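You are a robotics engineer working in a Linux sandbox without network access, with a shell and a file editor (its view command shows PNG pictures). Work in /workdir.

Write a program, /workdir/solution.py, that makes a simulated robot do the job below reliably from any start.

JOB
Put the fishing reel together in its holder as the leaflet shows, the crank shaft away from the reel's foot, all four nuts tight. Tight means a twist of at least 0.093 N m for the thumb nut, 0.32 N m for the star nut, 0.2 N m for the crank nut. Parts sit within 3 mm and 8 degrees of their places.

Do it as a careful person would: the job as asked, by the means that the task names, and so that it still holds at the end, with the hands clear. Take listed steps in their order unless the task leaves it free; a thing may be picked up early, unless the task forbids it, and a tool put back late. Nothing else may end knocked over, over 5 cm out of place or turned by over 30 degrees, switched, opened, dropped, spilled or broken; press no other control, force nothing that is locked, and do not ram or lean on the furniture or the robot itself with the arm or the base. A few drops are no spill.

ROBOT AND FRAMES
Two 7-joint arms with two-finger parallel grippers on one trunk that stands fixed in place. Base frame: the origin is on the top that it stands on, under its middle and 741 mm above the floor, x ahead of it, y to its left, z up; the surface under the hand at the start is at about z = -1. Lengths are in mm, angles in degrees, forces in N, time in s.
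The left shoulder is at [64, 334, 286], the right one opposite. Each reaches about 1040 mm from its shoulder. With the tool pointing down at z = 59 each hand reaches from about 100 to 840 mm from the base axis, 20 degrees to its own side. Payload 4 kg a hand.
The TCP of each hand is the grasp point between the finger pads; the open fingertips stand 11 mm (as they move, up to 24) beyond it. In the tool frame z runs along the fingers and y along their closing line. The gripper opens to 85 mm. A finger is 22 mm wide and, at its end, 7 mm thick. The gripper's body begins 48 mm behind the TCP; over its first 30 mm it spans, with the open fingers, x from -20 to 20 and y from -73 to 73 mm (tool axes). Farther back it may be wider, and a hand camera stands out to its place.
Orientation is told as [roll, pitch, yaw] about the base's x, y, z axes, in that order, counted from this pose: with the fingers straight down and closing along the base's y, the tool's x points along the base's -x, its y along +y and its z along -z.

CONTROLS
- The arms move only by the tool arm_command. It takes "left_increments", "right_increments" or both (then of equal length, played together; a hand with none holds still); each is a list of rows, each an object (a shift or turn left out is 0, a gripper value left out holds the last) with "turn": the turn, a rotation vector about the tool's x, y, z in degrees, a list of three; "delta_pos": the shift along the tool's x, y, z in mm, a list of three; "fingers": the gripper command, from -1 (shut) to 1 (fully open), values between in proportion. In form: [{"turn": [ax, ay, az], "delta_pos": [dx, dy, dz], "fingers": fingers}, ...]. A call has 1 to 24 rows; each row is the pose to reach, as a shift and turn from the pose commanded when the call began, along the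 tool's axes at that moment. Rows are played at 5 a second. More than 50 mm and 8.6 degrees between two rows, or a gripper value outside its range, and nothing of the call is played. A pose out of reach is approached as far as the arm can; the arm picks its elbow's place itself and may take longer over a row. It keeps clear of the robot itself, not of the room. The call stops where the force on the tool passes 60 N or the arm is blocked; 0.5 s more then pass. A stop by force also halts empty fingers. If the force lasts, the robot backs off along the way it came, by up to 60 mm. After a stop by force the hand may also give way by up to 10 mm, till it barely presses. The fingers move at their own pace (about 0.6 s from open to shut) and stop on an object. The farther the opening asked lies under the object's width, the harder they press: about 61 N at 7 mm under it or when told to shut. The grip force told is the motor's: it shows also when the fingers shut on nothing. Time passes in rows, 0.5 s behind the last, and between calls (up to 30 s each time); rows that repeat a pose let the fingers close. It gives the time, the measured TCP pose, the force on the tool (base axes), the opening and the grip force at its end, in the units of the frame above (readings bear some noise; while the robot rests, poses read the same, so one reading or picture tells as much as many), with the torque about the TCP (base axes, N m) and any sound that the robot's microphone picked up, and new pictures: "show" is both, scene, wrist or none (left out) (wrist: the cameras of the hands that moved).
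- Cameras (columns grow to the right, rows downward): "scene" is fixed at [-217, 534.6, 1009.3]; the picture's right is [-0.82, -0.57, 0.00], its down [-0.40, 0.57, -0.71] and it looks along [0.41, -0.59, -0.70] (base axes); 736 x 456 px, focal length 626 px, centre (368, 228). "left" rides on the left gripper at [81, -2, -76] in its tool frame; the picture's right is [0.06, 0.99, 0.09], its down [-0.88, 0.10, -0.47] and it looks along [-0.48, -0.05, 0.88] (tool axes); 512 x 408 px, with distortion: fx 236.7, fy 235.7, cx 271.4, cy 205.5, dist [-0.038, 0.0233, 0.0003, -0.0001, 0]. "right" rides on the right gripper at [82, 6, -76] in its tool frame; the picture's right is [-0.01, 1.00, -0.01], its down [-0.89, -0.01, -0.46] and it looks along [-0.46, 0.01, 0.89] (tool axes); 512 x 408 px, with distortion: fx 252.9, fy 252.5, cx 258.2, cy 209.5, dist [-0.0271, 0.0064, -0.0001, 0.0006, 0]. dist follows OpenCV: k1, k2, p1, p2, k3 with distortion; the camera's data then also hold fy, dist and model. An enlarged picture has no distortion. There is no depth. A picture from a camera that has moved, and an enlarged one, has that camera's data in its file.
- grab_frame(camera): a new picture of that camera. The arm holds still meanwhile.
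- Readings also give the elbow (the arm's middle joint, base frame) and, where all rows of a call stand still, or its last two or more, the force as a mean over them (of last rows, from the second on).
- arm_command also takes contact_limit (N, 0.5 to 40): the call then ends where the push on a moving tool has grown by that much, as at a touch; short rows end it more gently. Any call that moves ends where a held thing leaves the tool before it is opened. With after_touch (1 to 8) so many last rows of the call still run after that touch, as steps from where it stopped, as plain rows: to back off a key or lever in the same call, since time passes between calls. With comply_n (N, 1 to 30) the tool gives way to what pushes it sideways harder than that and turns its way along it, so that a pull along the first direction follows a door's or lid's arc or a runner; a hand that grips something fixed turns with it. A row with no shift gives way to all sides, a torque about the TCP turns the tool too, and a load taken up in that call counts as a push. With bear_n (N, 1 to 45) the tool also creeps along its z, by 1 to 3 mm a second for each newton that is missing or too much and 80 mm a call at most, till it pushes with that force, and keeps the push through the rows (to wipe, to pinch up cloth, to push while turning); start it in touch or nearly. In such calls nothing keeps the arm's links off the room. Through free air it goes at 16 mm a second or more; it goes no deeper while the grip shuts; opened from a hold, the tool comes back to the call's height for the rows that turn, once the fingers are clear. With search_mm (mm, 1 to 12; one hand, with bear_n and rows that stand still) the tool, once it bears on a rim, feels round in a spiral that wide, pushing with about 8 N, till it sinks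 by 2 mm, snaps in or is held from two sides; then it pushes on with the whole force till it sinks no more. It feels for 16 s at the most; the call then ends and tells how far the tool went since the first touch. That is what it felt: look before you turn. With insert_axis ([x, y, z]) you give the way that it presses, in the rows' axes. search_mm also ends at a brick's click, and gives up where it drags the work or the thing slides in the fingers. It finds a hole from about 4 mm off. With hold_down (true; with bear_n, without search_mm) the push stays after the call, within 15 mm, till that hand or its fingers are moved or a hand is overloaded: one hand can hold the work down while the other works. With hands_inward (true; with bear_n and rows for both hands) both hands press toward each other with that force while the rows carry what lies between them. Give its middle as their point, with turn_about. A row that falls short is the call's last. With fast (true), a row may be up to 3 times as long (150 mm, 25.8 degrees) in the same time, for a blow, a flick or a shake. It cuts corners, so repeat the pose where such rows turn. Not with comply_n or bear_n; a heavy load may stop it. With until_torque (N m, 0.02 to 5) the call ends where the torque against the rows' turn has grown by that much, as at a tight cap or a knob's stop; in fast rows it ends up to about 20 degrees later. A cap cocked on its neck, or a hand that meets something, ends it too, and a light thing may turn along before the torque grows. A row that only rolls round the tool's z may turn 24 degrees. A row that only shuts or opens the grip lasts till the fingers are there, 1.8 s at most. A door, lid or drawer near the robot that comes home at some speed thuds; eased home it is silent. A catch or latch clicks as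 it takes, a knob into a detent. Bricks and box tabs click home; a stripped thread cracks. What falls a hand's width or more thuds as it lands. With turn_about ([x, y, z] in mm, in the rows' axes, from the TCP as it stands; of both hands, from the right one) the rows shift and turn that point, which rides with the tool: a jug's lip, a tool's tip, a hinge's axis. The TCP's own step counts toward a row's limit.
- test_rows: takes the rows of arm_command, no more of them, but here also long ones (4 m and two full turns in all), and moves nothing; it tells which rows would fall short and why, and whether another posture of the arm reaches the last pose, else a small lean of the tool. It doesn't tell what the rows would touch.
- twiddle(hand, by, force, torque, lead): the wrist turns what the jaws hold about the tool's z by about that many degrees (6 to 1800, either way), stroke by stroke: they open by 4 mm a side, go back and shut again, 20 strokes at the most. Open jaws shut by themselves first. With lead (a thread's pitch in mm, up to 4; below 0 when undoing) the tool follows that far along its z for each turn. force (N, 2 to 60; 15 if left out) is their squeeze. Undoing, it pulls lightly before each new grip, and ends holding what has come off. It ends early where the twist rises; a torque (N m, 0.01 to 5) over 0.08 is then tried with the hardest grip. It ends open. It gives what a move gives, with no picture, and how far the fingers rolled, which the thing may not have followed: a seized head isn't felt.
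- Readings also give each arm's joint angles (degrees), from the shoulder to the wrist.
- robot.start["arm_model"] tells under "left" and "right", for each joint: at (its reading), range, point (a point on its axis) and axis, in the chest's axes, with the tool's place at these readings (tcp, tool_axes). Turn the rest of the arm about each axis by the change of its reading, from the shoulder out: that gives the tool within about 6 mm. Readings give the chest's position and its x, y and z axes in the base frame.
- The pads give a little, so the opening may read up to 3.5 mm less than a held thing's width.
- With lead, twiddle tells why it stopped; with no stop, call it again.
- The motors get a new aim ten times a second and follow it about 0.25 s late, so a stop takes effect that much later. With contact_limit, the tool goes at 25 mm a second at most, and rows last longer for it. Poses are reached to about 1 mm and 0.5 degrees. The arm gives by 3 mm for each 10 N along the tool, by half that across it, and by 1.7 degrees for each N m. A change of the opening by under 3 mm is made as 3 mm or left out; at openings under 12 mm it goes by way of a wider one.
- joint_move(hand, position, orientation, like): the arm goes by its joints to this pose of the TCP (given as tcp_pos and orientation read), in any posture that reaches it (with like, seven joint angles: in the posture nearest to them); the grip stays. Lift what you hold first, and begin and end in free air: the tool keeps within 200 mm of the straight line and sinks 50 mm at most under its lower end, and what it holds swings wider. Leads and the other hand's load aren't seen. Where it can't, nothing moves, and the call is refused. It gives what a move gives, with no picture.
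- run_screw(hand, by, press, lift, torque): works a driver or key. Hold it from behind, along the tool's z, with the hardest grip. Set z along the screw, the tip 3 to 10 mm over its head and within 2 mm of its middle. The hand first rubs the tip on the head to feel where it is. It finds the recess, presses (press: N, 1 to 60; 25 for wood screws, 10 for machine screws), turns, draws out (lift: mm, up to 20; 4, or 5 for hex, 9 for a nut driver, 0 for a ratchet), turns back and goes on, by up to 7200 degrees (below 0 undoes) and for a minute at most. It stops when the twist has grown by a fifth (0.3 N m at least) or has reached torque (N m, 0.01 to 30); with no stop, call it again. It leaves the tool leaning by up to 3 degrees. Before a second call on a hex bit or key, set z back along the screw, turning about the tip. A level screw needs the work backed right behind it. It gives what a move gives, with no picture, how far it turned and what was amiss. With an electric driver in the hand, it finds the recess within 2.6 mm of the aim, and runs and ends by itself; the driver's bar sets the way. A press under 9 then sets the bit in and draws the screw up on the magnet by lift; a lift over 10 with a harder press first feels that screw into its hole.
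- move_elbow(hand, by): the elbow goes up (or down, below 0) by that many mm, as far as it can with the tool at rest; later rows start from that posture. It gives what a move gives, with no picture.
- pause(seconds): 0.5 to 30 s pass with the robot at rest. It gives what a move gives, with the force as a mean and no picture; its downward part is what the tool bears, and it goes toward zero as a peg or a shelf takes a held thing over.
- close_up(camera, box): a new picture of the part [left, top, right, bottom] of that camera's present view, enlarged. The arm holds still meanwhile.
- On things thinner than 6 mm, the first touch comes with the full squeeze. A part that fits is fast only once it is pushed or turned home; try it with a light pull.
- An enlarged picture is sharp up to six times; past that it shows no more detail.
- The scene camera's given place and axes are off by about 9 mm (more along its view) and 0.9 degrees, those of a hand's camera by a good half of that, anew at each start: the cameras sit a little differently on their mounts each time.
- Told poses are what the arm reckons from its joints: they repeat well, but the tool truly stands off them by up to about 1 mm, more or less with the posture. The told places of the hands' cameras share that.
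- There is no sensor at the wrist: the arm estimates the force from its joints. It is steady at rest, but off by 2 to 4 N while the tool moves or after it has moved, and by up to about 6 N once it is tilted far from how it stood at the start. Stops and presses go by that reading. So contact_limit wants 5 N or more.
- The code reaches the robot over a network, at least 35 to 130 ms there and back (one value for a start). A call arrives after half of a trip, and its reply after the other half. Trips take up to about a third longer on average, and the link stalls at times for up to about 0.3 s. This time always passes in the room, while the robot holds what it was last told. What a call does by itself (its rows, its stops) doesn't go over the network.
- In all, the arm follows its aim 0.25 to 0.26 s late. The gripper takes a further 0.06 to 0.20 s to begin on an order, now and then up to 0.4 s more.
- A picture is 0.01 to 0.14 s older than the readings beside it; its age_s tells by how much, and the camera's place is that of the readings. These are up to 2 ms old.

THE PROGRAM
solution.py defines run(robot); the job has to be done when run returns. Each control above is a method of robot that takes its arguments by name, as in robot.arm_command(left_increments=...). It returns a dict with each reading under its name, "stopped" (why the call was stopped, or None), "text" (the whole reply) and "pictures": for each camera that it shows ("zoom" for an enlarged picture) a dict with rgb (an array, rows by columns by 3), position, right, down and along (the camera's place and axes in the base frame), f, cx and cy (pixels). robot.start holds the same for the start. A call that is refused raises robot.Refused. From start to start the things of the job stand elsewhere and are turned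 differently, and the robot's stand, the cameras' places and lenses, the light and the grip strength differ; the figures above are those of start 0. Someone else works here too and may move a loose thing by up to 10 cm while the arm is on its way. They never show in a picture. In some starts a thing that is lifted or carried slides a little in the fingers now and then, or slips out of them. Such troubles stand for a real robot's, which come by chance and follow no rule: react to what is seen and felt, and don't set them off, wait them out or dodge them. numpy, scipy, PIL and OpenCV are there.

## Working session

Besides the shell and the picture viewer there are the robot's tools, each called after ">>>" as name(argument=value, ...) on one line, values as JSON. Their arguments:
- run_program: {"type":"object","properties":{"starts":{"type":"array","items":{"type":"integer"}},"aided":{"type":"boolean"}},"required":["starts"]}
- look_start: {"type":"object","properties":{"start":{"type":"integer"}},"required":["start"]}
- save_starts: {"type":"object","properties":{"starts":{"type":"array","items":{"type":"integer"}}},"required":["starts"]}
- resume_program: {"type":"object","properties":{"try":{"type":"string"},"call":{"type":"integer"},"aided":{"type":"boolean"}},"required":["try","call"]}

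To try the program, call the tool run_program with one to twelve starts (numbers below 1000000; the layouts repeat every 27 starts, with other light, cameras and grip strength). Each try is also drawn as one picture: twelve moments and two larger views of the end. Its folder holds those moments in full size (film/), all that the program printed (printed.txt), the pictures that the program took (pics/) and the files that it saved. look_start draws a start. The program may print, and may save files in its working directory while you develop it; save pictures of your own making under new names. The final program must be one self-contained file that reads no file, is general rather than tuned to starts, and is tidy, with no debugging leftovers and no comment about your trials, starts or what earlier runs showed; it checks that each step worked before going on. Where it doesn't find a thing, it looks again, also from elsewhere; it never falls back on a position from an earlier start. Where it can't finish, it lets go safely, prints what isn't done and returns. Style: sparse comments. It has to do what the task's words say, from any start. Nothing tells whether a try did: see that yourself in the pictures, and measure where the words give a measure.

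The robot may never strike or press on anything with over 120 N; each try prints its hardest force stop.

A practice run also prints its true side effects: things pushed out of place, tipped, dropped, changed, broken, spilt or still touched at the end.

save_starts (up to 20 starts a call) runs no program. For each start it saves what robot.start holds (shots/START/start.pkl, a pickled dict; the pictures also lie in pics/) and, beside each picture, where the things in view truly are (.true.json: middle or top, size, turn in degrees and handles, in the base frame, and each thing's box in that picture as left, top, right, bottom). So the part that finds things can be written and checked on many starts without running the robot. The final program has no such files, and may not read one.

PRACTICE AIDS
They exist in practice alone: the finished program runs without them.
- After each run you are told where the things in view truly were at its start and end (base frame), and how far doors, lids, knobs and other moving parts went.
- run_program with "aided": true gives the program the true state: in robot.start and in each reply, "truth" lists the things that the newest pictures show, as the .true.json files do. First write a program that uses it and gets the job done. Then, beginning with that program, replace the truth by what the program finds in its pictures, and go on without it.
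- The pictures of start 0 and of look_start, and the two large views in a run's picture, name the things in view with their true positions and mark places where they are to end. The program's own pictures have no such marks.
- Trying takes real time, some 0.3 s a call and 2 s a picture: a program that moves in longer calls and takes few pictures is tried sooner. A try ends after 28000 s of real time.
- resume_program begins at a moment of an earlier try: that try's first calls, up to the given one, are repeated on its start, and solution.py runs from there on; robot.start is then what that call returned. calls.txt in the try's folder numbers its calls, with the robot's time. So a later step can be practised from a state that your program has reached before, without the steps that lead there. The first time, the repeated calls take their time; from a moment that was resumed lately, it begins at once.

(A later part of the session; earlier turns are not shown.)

```bash
cd /workdir && diff -r src old/src_039 && echo same; wc -l src/*.py; cat build.py
```

```text
same
   103 src/a_geometry.py
   194 src/b_shape.py
   190 src/c_parts.py
   191 src/d_vision.py
   250 src/e_arm.py
   145 src/f_bench.py
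   446 src/g_finding.py
   307 src/h_grasps.py
   185 src/i_handling.py
   286 src/j_assembly.py
  2297 total
"""build.py [final] [extra files]: joins src/*.py into solution.py"""
import glob,sys,re
final='final' in sys.argv
extra=[a for a in sys.argv[1:] if a.endswith('.py')]
out=[]
for f in sorted(glob.glob('/workdir/src/?_*.py')):
    for l in open(f).read().rstrip('\n').split('\n'):
        if l.endswith('#DEV') or (final and l.endswith('#LOG')): continue
        out.append(l)
s='\n'.join(out)+'\n'
if not final:
    s="import os\nos.environ['OPENBLAS_NUM_THREADS']='1'\n"+s+open('/workdir/dev/devlog.py').read()
for f in extra: s+=open(f).read()
open('/workdir/solution.py','w').write(s); compile(s,'solution.py','exec'); print(len(s.split('\n')),'lines')
```

```bash
cd /workdir && cat src/h_grasps.py
```

```text
from g_finding import *  #DEV


# ---------------------------------------------------------------- choosing a grasp

LEANS = (0, 12, -12, 22, -22, 33, -33, 39, -39, 45, -45, 56, -56)
MARGINS = (MARGIN, MARGIN / 3, 0)
BLOCKED = 100


@lru_cache(maxsize=2048)
def pad_place(kind, hold, spin, tilt, upward, later, aside):
    """Where the fingertips' end goes, so that the pads hold as much of the part as they can (or, with aside,
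    hold it near one of their edges) and stay off the bench, now and when the part is tipped by later.
    The axes are the part's, turned by spin."""
    ends = lattice(24, 0.8, b=Z) + hold.middle[2, 3] * Z
    across, sideways, along = ry(tilt)[:3, :3].T
    contacts = hold.contacts - ends[:, None]
    worth = np.sqrt(np.minimum(12.5 - abs(contacts @ across), 15 - abs(contacts @ along - 15)).clip(0)).sum(1)
    ends, worth = ends[worth > 6], worth[worth > 6]
    own = pose((*hold.axle, 0)) @ rz(spin)
    skin = apply(inv(own), kind.shape.skin)
    for vertical, wanted, weight in ((np.array(upward), 1.6, 1e3), (ry(later)[2, :3], 1.6, 0.17)):
        lowest = ends @ vertical - 11 * abs(across @ vertical) - (hold.width / 2 + 12) * abs(vertical[1])
        worth *= (1 - weight * ((skin @ vertical).min() + wanted - lowest).clip(0)).clip(0)
    for x, side, z in product((-11, 0, 11), (-1, 1), (0, 12)):
        rim = ends + x * across + side * (hold.width / 2 + 3) * sideways + z * along
        worth *= kind.shape.distance(apply(own, rim)) > 1.8
    bias = np.exp(aside * ends @ np.cross(sideways, upward) / 10)
    return ends[np.argmax(worth * bias)] if worth.max() > 1 else None


class Grasp:
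    """A way to hold a part: spun about its axis and tilted about the fingers' closing line. It serves
    to fit the part, turned like seat, or without a seat to put it down tipped by later; toll is the cost of that."""

    def __init__(self, arm, thing, hold, spin, toll, seat=None, tilt=0, later=0, aside=0):
        self.arm, self.thing, self.hold, self.spin, self.toll, self.seat = arm, thing, hold, spin, toll, seat
        self.tilt, self.later, self.aside = tilt, later, aside
        self.opening, self.cost = hold.width + 14, np.inf
        self.tool = self.placement()

    def placement(self):
        """The tool in the part's axes; None if the pads find no hold."""
        kind, hold = self.thing.kind, self.hold
        upward = (self.thing.T @ rz(self.spin))[2, :3]
        if abs(self.tilt) < 10 and not self.aside and hold is kind.holds[0] and upward[2] > 0.999:
            end = hold.lowest(self.tilt) * Z
        else:
            end = pad_place(kind, hold, round(self.spin) % (kind.period or 1), round(self.tilt),
                            tuple(upward.round(2)), round(self.later), round(self.aside, 1))
        if end is None:
            return None
        return pose((*hold.axle, 0)) @ rz(self.spin) @ tool(end, 0, self.tilt) @ up(-tip(hold.width))

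    def poses(self, T):
        """The tool at the part, just clear of it and well back from it."""
        at = T @ self.tool
        nearest = apply(inv(self.tool), self.thing.shape.skin)[:, 2].min()
        over = at @ up(max(nearest - tip(self.opening) - 7, -40))
        return [at, over, over @ up(-60)]

    def laid(self):
        """The part as it is put down, with its middle over the origin."""
        return self.thing.kind.resting(ry(self.later) @ rz(-self.spin))


class EndGrasp(Grasp):
    """Holds a lying part by its two ends, as when it has rolled against something."""

    def placement(self):
        thing, shift = self.thing, 4 * self.aside
        T = tool(thing.middle, bearing(thing.T[:, 2]) + self.later, self.tilt) @ pose((shift, 0, 0))
        depth = (thing.kind.bottom(thing.T) + self.hold.lowest(self.tilt) - T[2, 3]) / T[2, 2]
        if np.hypot(max(abs(shift) - 11, 0), min(depth - 2, 0)) > thing.kind.radius - 3.5:
            return None
        return inv(thing.T) @ T @ up(depth - tip(self.hold.width))


class Planner(Finder):
    def __init__(self, robot, wanted):
        super().__init__(robot, wanted)
        self.failed, self.margin, self.able, self.moves = [], MARGIN, self.arms, 0

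    def hits_bench(self, balls):
        return (balls[:, 2] - 1.2 * balls[:, 3]).min() < self.table - 1.5

    def awkwardness(self, arm, poses, width, bodies):
        """A cost for working at these poses, from the joints' ends and the nearness of other things."""
        strain = max(map(arm.strain, poses))
        if strain > 0.97:
            return np.inf
        balls = arm.balls(poses, width, margin=self.margin)
        if self.hits_bench(balls):
            return np.inf
        clear = gaps(balls, bodies + [Body(SHOULDER, pose(self.other(arm).shoulder))], 30)
        changes = [change(T, poses[0]) for a, T in self.failed if a is arm]
        repeats = sum(1.5 + 2.5 * (norm(x) < 25) for x in changes if norm(x[:3]) < 25)
        cost = 8 * np.exp(-clear[clear < 30] / 5).sum() + 3 * max(2 - clear.min(), 0) + 2 * strain ** 4 + repeats
        behind_mast = arm.side * bearing(arm.wrist(poses[0])) < -100
        return cost + 20 * behind_mast + BLOCKED * (clear.min() < 0.3)

    def rate(self, grasp):
        if grasp.tool is None:
            return np.inf
        arm, thing, narrow = grasp.arm, grasp.thing, grasp.hold.width + 7
        poses, bodies = grasp.poses(thing.T), self.obstacles([thing])
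        cost = self.awkwardness(arm, poses, grasp.opening, bodies)
        if 2 < cost < 3 * BLOCKED:
            cost, grasp.opening = min((cost, grasp.opening), (1 + self.awkwardness(arm, poses, narrow, bodies), narrow))
        if cost > 2 * BLOCKED or gaps(arm.balls(poses[:2], narrow), [thing])[0] < 0:
            return np.inf
        laying = up(self.table + 5) @ grasp.laid() @ grasp.tool
        if grasp.later and self.hits_bench(arm.balls([laying], grasp.hold.width + 20, margin=self.margin)):
            return np.inf
        hidden = not in_sight(arm.camera(poses[1])[:3, 3], thing.middle[None], bodies)[0]
        parked = arm.T[2, 3] > LOOKOUT + 20
        cost += (180 - slant(poses[0])) / 20 + abs(arm.coordinates(poses[0])[6]) / 300
        return cost + grasp.toll + 2 * abs(grasp.aside) + 2 * hidden + 0.4 * parked

    def ranked(self, grasps, limit=BLOCKED):
        for grasp in grasps:
            grasp.cost = self.rate(grasp)
        return sorted((grasp for grasp in grasps if grasp.cost < limit), key=attrgetter("cost"))

    def eased(self, g):
        """The least awkward of many slight changes to a grasp."""
        spinning = 6 * (len(g.hold.spins) > 6)
        for spin, tilt, aside in np.random.default_rng(0).normal(size=(90, 3)) * [spinning, 2.5, 0.7]:
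            varied = type(g)(g.arm, g.thing, g.hold, g.spin + spin, g.toll, None, g.tilt + tilt, g.later,
                             np.clip(g.aside + aside, -4, 4))
            g = (self.ranked([varied], g.cost) or [g])[0]
        return g

    def working_pose(self, step, yaw, height, tilt=0):
        hold = step.kind.holds[0]
        end = np.add((*step.at, height), (*hold.axle, hold.lowest(tilt)))
        return self.frame @ tool(end, yaw, tilt) @ up(-tip(hold.width))

    def mounting_cost(self, arm, step, yaw, tilt=0):
        """The cost of fitting the part with the camera facing along yaw, in the frame's axes."""
        poses = [self.working_pose(step, yaw, height, tilt) for height in (step.seat, self.reel_top + 15)]
        doubtful = [thing for thing in self.loose if thing.score < FAIR and self.on_reel(thing)]
        cost = self.awkwardness(arm, poses, step.opening, self.obstacles(doubtful + self.reel * bool(step.twist)))
        top = apply(self.frame, [(*step.at, step.seat + step.kind.height)])
        eye = arm.camera(poses[0])[:3, 3]
        hidden = not in_sight(eye, top + 12 * unit(eye - top), self.bodies())[0]
        turn = arm.coordinates(poses[0])[6]
        return cost + 1.5 * hidden + (abs(turn - STROKE) / 30 if step.twist else abs(turn) / 300)

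    def direct(self, thing, step):
        """Grasps that also serve for fitting the part, each with the seat that suits it."""
        hold, period = thing.kind.holds[0], (not step.twist and thing.kind.period) or 15
        for tilts in ((0,), (-9, 0, 9)):
            costs = {(arm, tilt, k): self.mounting_cost(arm, step, 15 * k, tilt)
                     for arm, tilt, k in product(self.arms, tilts, range(24))}
            least = min(costs.values())
            if least < 20 or step.twist:
                break
        self.able = {arm for (arm, _, _), cost in costs.items() if cost <= least + 4}
        grasps, yaws = [], step.yaw + np.arange(0, 359, period)
        for arm, tilt, spin in product(self.arms, tilts, hold.spins):
            cost, yaw = min((costs[arm, tilt, round((yaw + spin) / 15) % 24], yaw) for yaw in yaws)
            grasps.append(Grasp(arm, thing, hold, spin, cost - min(20, least), rz(yaw), tilt))
        return self.ranked(grasps) if slant(thing.T) < 40 else []

    def righting(self, thing, asides=(0,)):
        """Grasps by which the part can be put down again, the cheaper the nearer to upright that leaves it."""
        kind, grasps, tipped = thing.kind, [], slant(thing.T)
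        for hold in kind.holds:
            level = bearing(thing.T[2]) + np.array([0, 180])
            spins = level if 4 < tipped < 176 and len(hold.spins) > 6 else hold.spins
            for spin, lean in product(spins, LEANS):
                upward = (thing.T @ rz(spin))[2, :3]
                now = bearing([upward[2], -upward[0]])
                stages = [(sign * angle, 4 * rank) for rank, angle in enumerate(kind.stages) for sign in {1, -1 if rank else 1}
                          if angle < tipped - 15 or not rank]
                for later, cost in stages + [(now, 12 + 8 * self.moves)] * int(tipped > 40):
                    tilt = wrap(lean - now)
                    if abs(upward[1]) < 0.4 and abs(wrap(later + tilt)) < 67:
                        cost += abs(wrap(later + tilt)) / 20 + 2 * (hold is not kind.holds[0])
                        grasps += [Grasp(arm, thing, hold, spin, cost, None, tilt, later, aside)
                                   for arm, aside in product(self.arms, asides)]
        return grasps

    def by_ends(self, thing):
        kind, spin = thing.kind, bearing(thing.T[2])
        if abs(slant(thing.T) - 90) > 5 or kind is SPOOL:
            return []
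        hold = Hold(kind.height, 1.6, kind.height - 1.6, spin_step=180)
        return [EndGrasp(arm, thing, hold, spin + 90 + later, 14 + 8 * self.moves, None, tilt, later, aside)
                for arm, tilt, later, aside in product(self.arms, LEANS, (90, -90), range(-3, 4))]

    def open_spots(self, radius, without=()):
        """Bare places on the bench near the reel, with a cost for each, the handiest first."""
        centre = self.frame[:3, 3] * FLAT + self.table * Z
        spots = centre + lattice(480, 20)
        spots = spots[(norm(spots, axis=1) > 170) & (abs(self.leaflet.local(spots)[:, :2] + (0, 350)) < (520, 180)).all(1)]
        room = np.min([body.shape.distance(body.local(spots + 8 * Z)) for body in self.obstacles(without)], axis=0) - radius
        reach = np.min([abs(norm((spots - arm.shoulder)[:, :2], axis=1) - 500) for arm in self.able], axis=0)
        cost = norm(spots - centre, axis=1) / 100 + np.interp(reach, (100, 160, 175), (0, 1, 15)) + 6 * np.exp(-room / 25)
        patches = spots[:, None] + lattice(radius + 15, (radius + 15) / 4)
        bare = np.zeros(len(spots), bool)
        for view in self.overviews:
            uv = view.project(patches)
            bare |= (view.inside(uv) & sample(view.colours["grey"].view(np.uint8), uv)).mean(1) > 0.97
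        chosen = []
        for cost, spot in sorted(zip((cost + 5 * ~bare)[room > 20], spots[room > 20]), key=first):
            if all(norm(spot - other) > 35 for _, other in chosen):
                chosen.append((cost, spot))
        return chosen[:90]

    def resting_places(self, grasp, held, spots, count=1):
        """The best costs and poses at which to put down a part that the hand holds like this."""
        thing, places, bodies = grasp.thing, [], self.obstacles([grasp.thing])
        for (cost, spot), yaw in product(spots, range(0, 360, 30)):
            way = norm(spot - thing.middle)
            cost += way / 150 + 8 * (abs(abs(grasp.later) - slant(thing.T)) < 5 and way < 70)
            limit = places[-1][0] if len(places) == count else BLOCKED
            if cost + 1 < limit:
                place = pose(spot) @ rz(yaw) @ grasp.laid()
                poses = [up(height) @ place @ inv(held) for height in (5, 45, 100)]
                cost += self.awkwardness(grasp.arm, poses, grasp.hold.width + 20, bodies)
                if cost < limit:
                    places = sorted(places + [(cost, place)], key=first)[:count]
        return places

    def resting_place(self, grasp, held):
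        """Where to put the part down; one that will still lie is put where it is easy to right."""
        def in_all(option):
            following = self.ranked([g for g in self.righting(Thing(kind, option[1])) if g.toll < 12])
            return option[0] + (following[0].cost if following else BLOCKED)

        kind, lying = grasp.thing.kind, abs(grasp.later) > 80
        spots = self.open_spots(kind.extent if grasp.later else kind.radius)
        places = self.resting_places(grasp, held, spots[::3], 90)[::3] if lying else []
        places += self.resting_places(grasp, held, spots)
        if not places:
            raise Trouble("no room to put down the " + kind.name)
        return min(places, key=in_all if lying else first)[1]

    def relay(self, thing):
        """The best grasp for moving the part to a handier place or pose."""
        kind, best, tried = thing.kind, None, set()
        ends = [thing.T] + [thing.T @ kind.reversal] * int(kind.reversible and slant(thing.T) > 60)
        spots = self.open_spots(kind.extent if slant(thing.T) > 40 else kind.radius, [thing])
        self.loose.remove(thing)
        grasps = [grasp for T in ends for grasp in self.righting(Thing(kind, T), (0, 1, -1))] + self.by_ends(thing)
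        for grasp in self.ranked(grasps, 2 * BLOCKED):
            sort = grasp.arm, grasp.hold, round(grasp.tilt / 6), round(grasp.later / 6)
            if sort not in tried and len(tried) < 12 and (not best or grasp.cost + 2 < best.cost):
                tried.add(sort)
                grasp = self.eased(grasp) if grasp.cost > grasp.toll + 7 else grasp
                if grasp.cost < BLOCKED:
                    places = self.resting_places(grasp, inv(grasp.tool), spots)
                    grasp.cost += places[0][0] + 8 * (abs(grasp.later) > 80) if places else BLOCKED
                best = grasp if grasp.cost < (best.cost if best else BLOCKED) else best
        self.loose.append(thing)
        if best:
            thing.T, best.thing = best.thing.T, thing
        return [best] if best else []

    def clearing(self, thing):
        """A grasp for moving the neighbour that most keeps the hand from the part."""
        others = [t for t in self.loose if t is not thing and t.kind.holds]
        self.loose = [t for t in self.loose if t not in others]
        wished = self.relay(thing)
        self.loose += others
        for grasp in wished:
            clear = gaps(grasp.arm.balls(grasp.poses(thing.T), grasp.opening), others)
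            for gap, other in sorted(zip(clear, others), key=first):
                grasps = self.relay(other) if gap < 3 else []
                if grasps:
                    return grasps
        return []

    def freeing(self, coming):
        """A grasp for moving a part that the reel will hem in once the coming parts are on it, or else None."""
        near = [t for t in self.loose if t.kind.holds and norm(t.middle - self.frame[:3, 3]) < 150]
        reel, loose = self.reel, self.loose
        self.reel, self.loose, self.margin = reel + coming, self.known(BLOCK), MARGIN
        hemmed = [thing for thing in near if all(self.rate(grasp) > 30 for grasp in self.righting(thing, (0, 1, -1)))]
        self.reel, self.loose = reel, loose
        for thing, self.margin in product(hemmed, MARGINS):
            for grasp in self.relay(thing):
                return grasp
        return None

    def plan(self, step):
        """A grasp for fitting the part or, failing that, for first moving it or a neighbour that is in the way."""
        def price(grasp):
            stacked = slant(grasp.thing.T) < 5 and grasp.thing.T[2, 3] > self.table + 8
            return grasp.cost - 3 * stacked + (3 + 4 * self.moves) * (grasp.seat is None)

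        things = self.known(step.kind)
        things = [t for t in things if t.score > SURE] or things[:1]
        things = list(filter(self.on_reel, things)) or things
        for self.margin in MARGINS:
            grasps = [grasp for thing in things for grasp in self.direct(thing, step)]
            if min(map(price, grasps), default=np.inf) > 9:
                grasps += [grasp for thing in things for grasp in self.relay(thing)]
            grasps = grasps or self.clearing(things[0])
            if grasps:
                return min(grasps, key=price)
        for thing in things:
            thing.certain = False
        raise Trouble("the %s cannot be gripped where it is" % step.kind.name)
```

```bash
cd /workdir && cat src/i_handling.py
```

```text
from h_grasps import *  #DEV


# ---------------------------------------------------------------- taking and putting down

class Handler(Planner):
    def approach(self, grasp):
        """Goes over the part and looks at it and its neighbours; None if it is not quite where it was."""
        arm, thing = grasp.arm, grasp.thing
        self.send(arm, grasp.poses(thing.T)[2], max(grasp.opening, 45))
        seen, view = self.examine(arm, thing.kind, thing.T, 14, [thing])
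        moved = norm(change(grasp.poses(thing.T)[0], grasp.poses(seen.T)[0]))
        log('  hover', seen.score, change(thing.T, seen.T)); snap('hover' + thing.kind.name, view, [(seen.shape, seen.T)])  #LOG
        if seen.score < LIKELY:
            self.loose.remove(thing)
            self.find(thing.kind, thing.middle)
            return None
        if slant(inv(thing.T) @ seen.T) > 15:
            self.failed.append((arm, grasp.poses(thing.T)[0]))
            thing.T, thing.certain = seen.T, False
            return None
        thing.T, thing.score = seen.T, max(seen.score, thing.score)
        others = [t for t in self.loose if t is not thing]
        for other, gap in zip(others, gaps(arm.balls(grasp.poses(thing.T)[:1], grasp.opening), others)):
            if gap < 12:
                again, _ = self.examine(arm, other.kind, other.T, 8, [other])
                other.T = again.T if again.score > SURE else other.T
        self.margin -= 0.01
        return view if moved < 12 and self.rate(grasp) < grasp.cost + 2 else None

    def pinpoint(self, thing, views):
        """The part's pose from close views and from what it rests on."""
        kind = thing.kind
        lean = 0.3 if kind.rests_at(slant(thing.T)) else 4
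        T = refine(views, [kind.shape], thing.T, (2, 2, 1.5, lean, lean, 4), (3, 1.5, 0.7), kind.middle)
        gap = self.gap(kind, T)
        log('  gap', gap)  #LOG
        T = lowered(views, T, 0.7 * gap * (abs(gap) < 4))
        return refine(views, [kind.shape], T, (2, 2, 0.02, lean, lean, 4), (1.5, 0.7, 0.5), kind.middle)

    def pick(self, grasp, first_view):
        arm, thing, kind = grasp.arm, grasp.thing, grasp.thing.kind
        if not arm.line(grasp.poses(thing.T)[1], width=grasp.opening, rest=True, contact_limit=12):
            raise Trouble("the hand did not get to the " + kind.name)
        view = self.look(arm, thing.middle, kind.extent + 5, [thing])
        T = self.pinpoint(thing, [first_view, view])
        log('  over', likeness(view, kind.shape, T), change(thing.T, T), 'z', T[2, 3] - self.table, truly(kind, T)); snap('over' + kind.name, view, [(kind.shape, T)])  #LOG
        if likeness(view, kind.shape, T) < FAINT:
            raise Trouble("the %s has moved" % kind.name)
        thing.T = T
        at, over, _ = grasp.poses(T)
        arm.line(over @ up(3), 4, rest=True)
        if arm.feel(at, 3):
            if (inv(at) @ arm.T)[2, 3] < -2.5:
                raise Trouble("the fingers met something beside the " + kind.name)
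            arm.rise(1)
        arm.grip(0)
        arm.grip(0)
        if not -4 < arm.width - grasp.hold.width < 3.5:
            log('  missed', arm.width); snap('missed' + kind.name, self.look(arm, thing.middle, kind.extent + 15), [(kind.shape, T)])  #LOG
            raise Trouble("the fingers missed the " + kind.name)
        self.loose.remove(thing)
        arm.load, arm.load_seen, arm.grasp = Thing(kind, inv(arm.T) @ T), None, grasp
        self.measure_load(arm)

    def measure_load(self, arm):
        """Follows the part in the fingers by how its picture has changed since it was taken."""
        kind, pinched = arm.load.kind, arm.grasp.hold.middle
        if not arm.holds():
            raise Trouble("the %s slipped out" % kind.name)
        view = self.look(arm, apply(arm.T, arm.load.middle), kind.extent + 7)

        def moved(H, x):
            return nudge(H @ pinched, np.array(x)) @ inv(pinched)

        def fitted(H, spread, reaches):
            H = moved(H, fit([(view, kind.shape)], lambda x: [view.tool @ moved(H, x)], spread, reaches)[0])
            return Thing(kind, H, likeness(view, kind.shape, view.tool @ H))

        free, last = (1.5, 0.4, 2, 0.7, 2, 2), arm.load_seen
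        if not last:
            before = arm.load.T  #LOG
            arm.load = fitted(arm.load.T, (0.4, 1, 0.1, 1, 0.5, 3), (2, 1, 0.5))
            arm.load_seen = fitted(arm.load.T, free, (1, 0.5, 0.5))
            log('  gripped', arm.width, arm.load.score, change(before @ pinched, arm.load.T @ pinched), 'bias', change(arm.load.T @ pinched, arm.load_seen.T @ pinched), 'at', (arm.load.T @ pinched)[:3, 3]); snap('grip' + kind.name, view, [(kind.shape, view.tool @ arm.load.T)])  #LOG
            return
        seen, usual = fitted(last.T, free, (1, 0.5)), arm.load.score
        if seen.score < 0.8 * usual:
            slides = [(x, 0, z, 0, turn, 0) for x, z, turn in product((-3, 0, 3), (-3, 0, 3, 7), (-10, 0, 10))]
            slides += [(0, 0, 0, 0, 0, spin) for spin in range(-20, 21, 4) if kind.period]
            tries = [fitted(moved(last.T, slide), (2, 0.4, 3, 1, 6, 4), (3, 2, 1, 0.5)) for slide in slides]
            seen = max([seen] + [t for t in tries if t.score > seen.score + 0.1], key=scoring)
        log('  in hand', arm.width, seen.score, change(last.T @ pinched, seen.T @ pinched), truly(kind, view.tool @ arm.load.T))  #LOG
        if seen.score < 0.7 * usual or norm(change(last.T @ pinched, seen.T @ pinched)) > 1.5: log('  SLID', kind.name, seen.score, usual, change(last.T @ pinched, seen.T @ pinched)); snap('slid' + kind.name, view, [(kind.shape, view.tool @ seen.T)])  #LOG
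        if seen.score > 0.6 * usual and norm(change(last.T @ pinched, seen.T @ pinched) * [2, 2, 2, 1, 1, 1]) > 1.2:
            arm.load.T, arm.load_seen = seen.T @ inv(last.T) @ arm.load.T, seen

    def withdraw(self, arm):
        """Lifts the hand, and what it holds, straight up out of the reel."""
        local = apply(inv(self.frame), arm.balls([arm.aim], arm.width, arm.load)[:, :3])
        depth = self.reel_top + 10 - local[norm(local[:, :2], axis=1) < 62, 2].min(initial=np.inf)
        if depth > 2 and not arm.rise(depth):
            raise Trouble("the hand is caught in the reel")

    def release(self, arm, opening):
        arm.load = None
        arm.grip(opening)

    def set_down(self, arm):
        grasp, kind = arm.grasp, arm.load.kind
        place = self.resting_place(grasp, arm.load.T)
        self.failed.append((arm, place @ inv(arm.load.T)))
        self.send(arm, up(25) @ place @ inv(arm.load.T))
        self.failed.pop()
        self.measure_load(arm)
        T = place @ inv(arm.load.T)
        if not arm.feel(up(5) @ T, 4):
            arm.feel(up(-8) @ T, 1)
        log('  set down', six(inv(place) @ arm.T @ arm.load.T), place[:3, 3], grasp.later)  #LOG
        thing = Thing(kind, pose((arm.T @ arm.load.T - place)[:3, 3] * FLAT) @ place, SURE + 0.01)
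        self.release(arm, grasp.hold.width + 20)
        arm.rise(45)
        if grasp.later or kind is SPOOL:
            self.find(kind, thing.middle)
        else:
            thing.certain = True
            self.loose.append(thing)

    def take(self, grasp):
        """Picks the part up; False if that has to be planned anew."""
        arm, thing = grasp.arm, grasp.thing
        log(' plan', arm.name, thing.kind.name, thing.middle, 'slant', slant(thing.T), 'spin', grasp.spin, 'tilt', grasp.tilt, 'later', grasp.later, 'open', grasp.opening, 'cost', grasp.cost, 'relay' if grasp.seat is None else '')  #LOG
        try:
            view = self.approach(grasp)
            if not view:
                return False
            self.pick(grasp, view)
        except Trouble as trouble:
            print("Trying anew: %s." % trouble)
            log('  TROUBLE', trouble)  #LOG
            at, _, back = grasp.poses(thing.T)
            self.failed.append((arm, at))
            if norm(change(arm.T, at)[:3]) < 100:
                self.release(arm, grasp.opening)
                arm.line(back, rest=True)
            self.review(thing.middle)
            return False
        if not arm.rise(22):
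            raise Trouble("the %s did not come up" % thing.kind.name)
        self.measure_load(arm)
        return True

    def fetch(self, step):
        """Takes a part for this step in a grasp that serves for fitting it."""
        self.moves, self.cruise = 0, 10 + max(kind.height for kind in self.wanted)
        for _ in range(10):
            if not self.find(step.kind):
                raise Trouble("no %s was found" % step.kind.name)
            grasp = self.plan(step)
            if self.take(grasp):
                if grasp.seat is not None:
                    return grasp.arm
                self.set_down(grasp.arm)
                self.moves += 1
        raise Trouble("the %s could not be picked up" % step.kind.name)

    def recover(self, arm):
        """Puts down what the hand still holds, or looks for what it has lost."""
        if not arm.load:
            return
        kind = arm.load.kind
        try:
            arm.grip(0)
            if arm.holds():
                self.withdraw(arm)
                return self.set_down(arm)
        except Trouble as trouble:
            print("Letting go: %s." % trouble)
            log('  TROUBLE in recovery', trouble)  #LOG
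            if arm.holds():
                arm.feel(up(self.table - arm.aim[2, 3]) @ arm.aim, 4)
        last = apply(arm.T, arm.load.middle)
        self.release(arm, arm.grasp.hold.width + 8)
        self.withdraw(arm)
        self.find(kind, last)
```

```bash
cd /workdir && cat src/j_assembly.py
```

```text
from i_handling import *  #DEV


# ---------------------------------------------------------------- putting the reel together

class Step:
    """A part goes on at height entry and comes to rest at seat. A nut is then screwed
    down by six turns of its pitch, and tightened to twist (N m)."""

    def __init__(self, kind, at, entry, seat, yaw=0, pitch=0, twist=0):
        self.kind, self.at, self.entry, self.seat, self.yaw = kind, at, entry, seat, yaw
        self.pitch, self.twist = pitch, twist
        self.home, self.width = seat - 6 * pitch, kind.holds[0].width
        self.opening = 56 if kind is STAR_NUT else self.width + 9


STEPS = [
    Step(PILLAR, ROD_A, 96, 20), Step(PILLAR, ROD_B, 96, 20), Step(PILLAR, PIN, 34, 20),
    Step(SPOOL, (0, 0), 18, 7.8),
    Step(PLATE, (0, 0), 96, 60.4),
    Step(SMALL_GEAR, (0, 0), 78, 66, yaw=15), Step(LARGE_GEAR, SHAFT, 124, 66, yaw=90),
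    Step(COLLAR, SHAFT, 124, 74.8),
    Step(COVER, (0, 0), 96, 65.7),
    Step(THUMB_NUT, ROD_A, 96, 88, pitch=0.8, twist=0.35), Step(THUMB_NUT, ROD_B, 96, 88, pitch=0.8, twist=0.35),
    Step(STAR_NUT, SHAFT, 124, 101.5, pitch=1.25, twist=0.8),
    Step(CRANK, SHAFT, 124, 106, yaw=2),  # its nut drags it clockwise a little
    Step(CRANK_NUT, SHAFT, 124, 121.5, pitch=1.25, twist=0.5),
]
OFFSETS = [0 * Z, 0 * Z, *1.1 * heading(np.array([0, 180, 90, 270])), *2 * heading(np.arange(0, 360, 60))]


def room(arm):
    """How far the wrist can still turn clockwise."""
    return arm.coordinates(arm.aim)[6] + STROKE


class Fitter(Handler):
    reel_missed = 0

    def measure_reel(self, arm):
        """Follows the reel, which has some play in its holder."""
        view = self.look(arm, apply(self.frame, 0.5 * self.reel_top * Z), 72, self.reel)
        view.screens += [Body(arm.load.shape, view.tool @ arm.load.T)] if arm.load else []
        parts = [part for part in self.reel if part.kind in (FRAME, PLATE, COVER)]
        pairs = [(view.behind([Body(p.shape, self.frame @ p.T) for p in self.reel if p is not part]), part.shape)
                 for part in parts]
        results = []
        for yaw in (0, 4, -4, 8, -8):
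            results.append(fit(pairs, lambda x: [nudge(self.frame, x) @ part.T for part in parts],
                               (1, 1, 0.3, 0.05, 0.05, 2), (2.5, 1.2, 0.7), (0, 0, 0, 0, 0, yaw)))
            if results[-1][1] > 0.6:
                break
        x, quality = max(results, key=lambda result: result[1])
        log('  reel', x, quality, truly(FRAME, nudge(self.frame, x)))  #LOG
        if quality < 0.4: snap('reel', view, [(p.shape, nudge(self.frame, x) @ p.T) for p in parts])  #LOG
        self.reel_missed = self.reel_missed + 1 if quality < 0.2 else 0
        if quality > 0.3:
            self.frame = nudge(self.frame, x)

    def axis(self, step):
        """Where the step's rod or shaft stands, in the frame's axes."""
        plates = [part.T for part in self.reel if part.kind is PLATE and (step.at == SHAFT or step.kind is SMALL_GEAR)]
        return apply(plates[0] if plates else np.eye(4), (*step.at, 0)) * FLAT

    def insert(self, arm, step, seat):
        """Lowers the part onto its seat, feeling round for the way in if it meets a rim."""
        def held(height, offset=0 * Z):
            return pose(offset) @ self.frame @ up(height + arm.sag) @ seat @ inv(arm.load.T)

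        def over_seat():
            self.measure_load(arm)
            return (inv(self.frame) @ arm.T @ arm.load.T)[2, 3] - step.seat - arm.sag

        self.send(arm, held(self.reel_top + 14))
        for attempt, offset in enumerate(OFFSETS):
            for height in (step.entry + 8, step.entry + 3):
                self.measure_load(arm)
                self.measure_reel(arm)
                if not arm.line(held(height, offset), 6, rest=True):
                    raise Trouble("the %s did not get over its place" % step.kind.name)
            log('  aimed', six(inv(self.frame @ seat) @ arm.T @ arm.load.T))  #LOG
            legs = [(step.entry - 5, 1), (step.seat + 4, 3)] if step.entry > step.seat + 12 else []
            for height, pace in legs + [(step.seat - 6, 1)]:
                if arm.feel(held(height, offset), pace):
                    break
            proud = over_seat()
            for _ in range(2):
                if step.kind is COVER and 1.1 < proud < 4:
                    log('  TAP', proud)  #LOG
                    arm.work_in()
                    proud = over_seat()
            log('  down', proud, 'sag', arm.sag, six(inv(self.frame @ seat) @ arm.T @ arm.load.T), arm.force)  #LOG
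            if -4.5 < proud < min(3.5, 0.65 * (step.entry - step.seat) + 0.15 * attempt):
                arm.sag += 0.4 * np.clip(proud, -2, 2)
                return
            log('  RETRY', proud)  #LOG
            arm.line(held(step.entry + 8, offset), 5, rest=True)
        raise Trouble("the %s did not go on" % step.kind.name)

    def start_thread(self, arm):
        """Turns the nut about its own axis, with a light push, so that its thread takes."""
        pivot, before = pose(apply(arm.aim, arm.load.middle)), room(arm)
        arm.play([up(-min(angle / 40, 1.5)) @ pivot @ rz(-angle) @ inv(pivot) @ arm.aim
                  for angle in np.arange(8, before, 8)], until_torque=0.4)
        log('   started', before - room(arm), arm.twist, arm.force, (inv(self.frame) @ arm.T @ arm.load.T)[:3, 3])  #LOG
        return before - room(arm)

    def regrip(self, arm, step, width):
        """Opens, turns the wrist back and takes the nut again. Gives the twist that is read without a load."""
        self.release(arm, step.opening)
        idle = arm.twist
        arm.roll(-60 * ((2 * STROKE + 10 - room(arm)) // 60))
        place = self.working_pose(step, 0, step.home + arm.sag)[:3, 3]
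        place += self.frame[:3, :3] @ (self.axis(step) - (*step.at, 0))
        arm.line(tool(place, bearing(-arm.aim[:, 0])), 4, rest=True)
        idle = (idle + arm.twist) / 2
        arm.grip(width)
        return idle

    def run_down(self, arm, step, turned):
        while turned < 1980:
            self.regrip(arm, step, step.width - 3)
            before = room(arm)
            arrived = arm.roll(min(before, 2000 - turned), until_torque=0.3)
            turned += max(before - room(arm), 20)
            log('   stroke', turned, arrived, arm.twist, arm.width, arm.force, arm.joints[2])  #LOG
            if not arrived and arm.twist > 0.25:
                return

    def tighten(self, arm, step):
        """Turns the nut on in small steps with the hardest grip. True once the twist is reached, or the nut
        stands so fast that the pads ride over its knurl, which works the jaws open and shut."""
        idle, felt, ripples = [self.regrip(arm, step, 0)], [], []
        while len(felt) < 100 and arm.width > step.width - 3.5:
            lack = step.twist - np.mean(felt[-3:] or 0)
            if lack < 0 and len(felt) >= 3 or sum(ripples[-14:]) > 4:
                return True
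            if room(arm) < 5:
                idle.append(self.regrip(arm, step, 0))
            turn, before = np.clip(20 * min(lack, step.twist - np.mean(felt[-1:] or 0)) / step.twist, 2, 14), arm.width
            arm.play(2 * [arm.aim @ rz(turn)])
            felt.append(arm.twist - np.mean(idle))
            ripples.append(abs(arm.width - before) > 0.15)
            log('   turn', turn, felt[-1], np.mean(idle), arm.force, arm.width)  #LOG
        return False

    def return_to(self, step, part):
        """Brings a hand down round a part that sits on its rod or shaft, and gives that arm."""
        yaws = bearing(part.T[:, 0]) + np.array(step.kind.holds[0].spins)
        _, arm, yaw = min(((self.mounting_cost(arm, step, yaw), arm, yaw) for arm in self.arms for yaw in yaws), key=first)
        self.send(arm, self.working_pose(step, yaw, self.reel_top + 25), step.opening)
        self.measure_reel(arm)
        arm.line(self.working_pose(step, yaw, self.reel_top + 18), rest=True)
        if arm.feel(self.working_pose(step, yaw, step.seat + 1.5), 3):
            arm.rise(30)
            raise Trouble("the fingers did not get round the " + step.kind.name)
        return arm

    def inspect(self, arm, step, seat):
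        """Lets go of the part and gives it as it is seen in its place, in the frame's axes, or else None."""
        kind = step.kind
        self.release(arm, step.opening)
        arm.rise(max(self.reel_top, step.seat + kind.height) + 16 + tip(arm.width) - (inv(self.frame) @ arm.aim)[2, 3])
        arm.grip(60)
        for turn in (0, 70, 70):
            if turn:
                c = arm.coordinates(arm.aim)
                self.travel(arm, arm.placed([*c[:6], wrap(c[6] + turn, 240)]))
            self.measure_reel(arm)
            view = self.look(arm, apply(self.frame @ up(step.home) @ seat, kind.middle), kind.extent + 9)
            for T in (up(height) @ seat for height in np.arange(step.home, step.seat + 2, 2.5)):
                seen = locate([view], kind, self.frame @ T, 1.5)
                part = Thing(kind, inv(self.frame) @ seen.T, likeness(view, kind.shape, seen.T))
                twisted = kind.period == 360 and abs(bearing(part.T[:, 0])) > 6
                log('  seen', part.score, change(T, part.T), truly(kind, seen.T)); snap('seen' + kind.name, view, [(kind.shape, seen.T)])  #LOG
                if part.score > LIKELY and norm(change(T, part.T)[:3]) < 2.5 and not twisted:
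                    return part
        log('  UNSEEN')  #LOG
        return None

    def secure(self, arm, step, seat):
        """Screws a nut down, or sets the crank straight. Gives the part as it is then seen,
        and whether it was felt to sit."""
        part, felt = None, arm.holds()
        try:
            if felt and step.twist:
                self.run_down(arm, step, self.start_thread(arm))
                felt = self.tighten(arm, step)
            part = self.inspect(arm, step, seat)
            for _ in range(3):
                askew = wrap(bearing(part.T[:, 0]) - step.yaw, 180) if part and step.kind is CRANK else 0
                if abs(askew) > 2.5:
                    arm = self.return_to(step, part)
                    arm.grip(0)
                    arm.line(arm.aim @ rz(askew), rest=True)
                elif part and step.twist and not felt:
                    arm = self.return_to(step, part)
                    self.run_down(arm, step, 0)
                    felt = self.tighten(arm, step)
                else:
                    break
                part = self.inspect(arm, step, seat)
        except Trouble as trouble:
            print("While checking the %s: %s." % (step.kind.name, trouble))
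            log('  TROUBLE in secure', trouble)  #LOG
        return part, felt

    def mount(self, step):
        arm, kind = self.fetch(step), step.kind
        seat = pose(self.axis(step)) @ arm.grasp.seat
        try:
            self.insert(arm, step, seat)
        except Trouble:
            arm.grip(0)
            if arm.holds() or norm((arm.T @ arm.load.T - self.frame @ seat)[:2, 3]) > 8:
                raise
            log('  TROUBLE: slipped over its place')  #LOG
        part, felt = self.secure(arm, step, seat)
        self.reel.append(part or Thing(kind, up(step.home) @ seat))
        if not part:
            self.find(kind, self.frame[:3, 3])
            if not felt or self.missing(kind) <= 0:
                self.reel.pop()
                raise Trouble("the %s is not in its place" % kind.name)
        elif step.twist and not felt:
            print("The %s did not come tight." % kind.name)
        self.wanted.remove(kind)

    def make_room(self):
        coming = [Thing(step.kind, pose((*step.at, step.home))) for step in STEPS if step.kind is not CRANK]
        for _ in range(6):
            grasp = self.freeing(coming)
            if not grasp:
                return
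            try:
                if not grasp.thing.certain:
                    self.study(grasp.thing)
                elif self.take(grasp):
                    self.set_down(grasp.arm)
            except Trouble as trouble:
                print("Trying anew: %s." % trouble)
                log('  TROUBLE', trouble)  #LOG
                self.recover(grasp.arm)

    def assemble(self, todo):
        attempts = 0
        while todo:
            log('STEP', len(STEPS) - len(todo), todo[0].kind.name); checkpoint(self, todo)  #LOG
            try:
                self.mount(todo[0])
                del todo[0]
                attempts = 0
            except Trouble as trouble:
                log('  TROUBLE', trouble)  #LOG
                for arm in self.arms:
                    self.recover(arm)
                if self.reel_missed > 5:
                    raise Trouble("the reel frame is no longer seen in its place") from trouble
                attempts += 1
                if attempts == 8:
                    raise
                print("Trying anew: %s." % trouble)

    def stand_back(self):
        for arm in sorted(self.arms, key=lambda arm: arm.T[2, 3]):
            try:
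                self.withdraw(arm)
                self.park(arm, self.other(arm).aim)
            except Trouble as trouble:
                print("Not folded up: %s." % trouble)


def run(robot):
    robot = Counted(robot)  #LOG
    todo = list(STEPS)
    fitter = Fitter(robot, [BLOCK] + [step.kind for step in STEPS])
    try:
        fitter.survey()
        log('STEP -1 room'); checkpoint(fitter, todo)  #LOG
        fitter.make_room()
        fitter.assemble(todo)
    except Trouble as trouble:
        print("Stopped: %s. Not fitted: %s." % (trouble, ", ".join(step.kind.name for step in todo)))
    if fitter.reel:
        fitter.stand_back()
    finish()  #LOG
```

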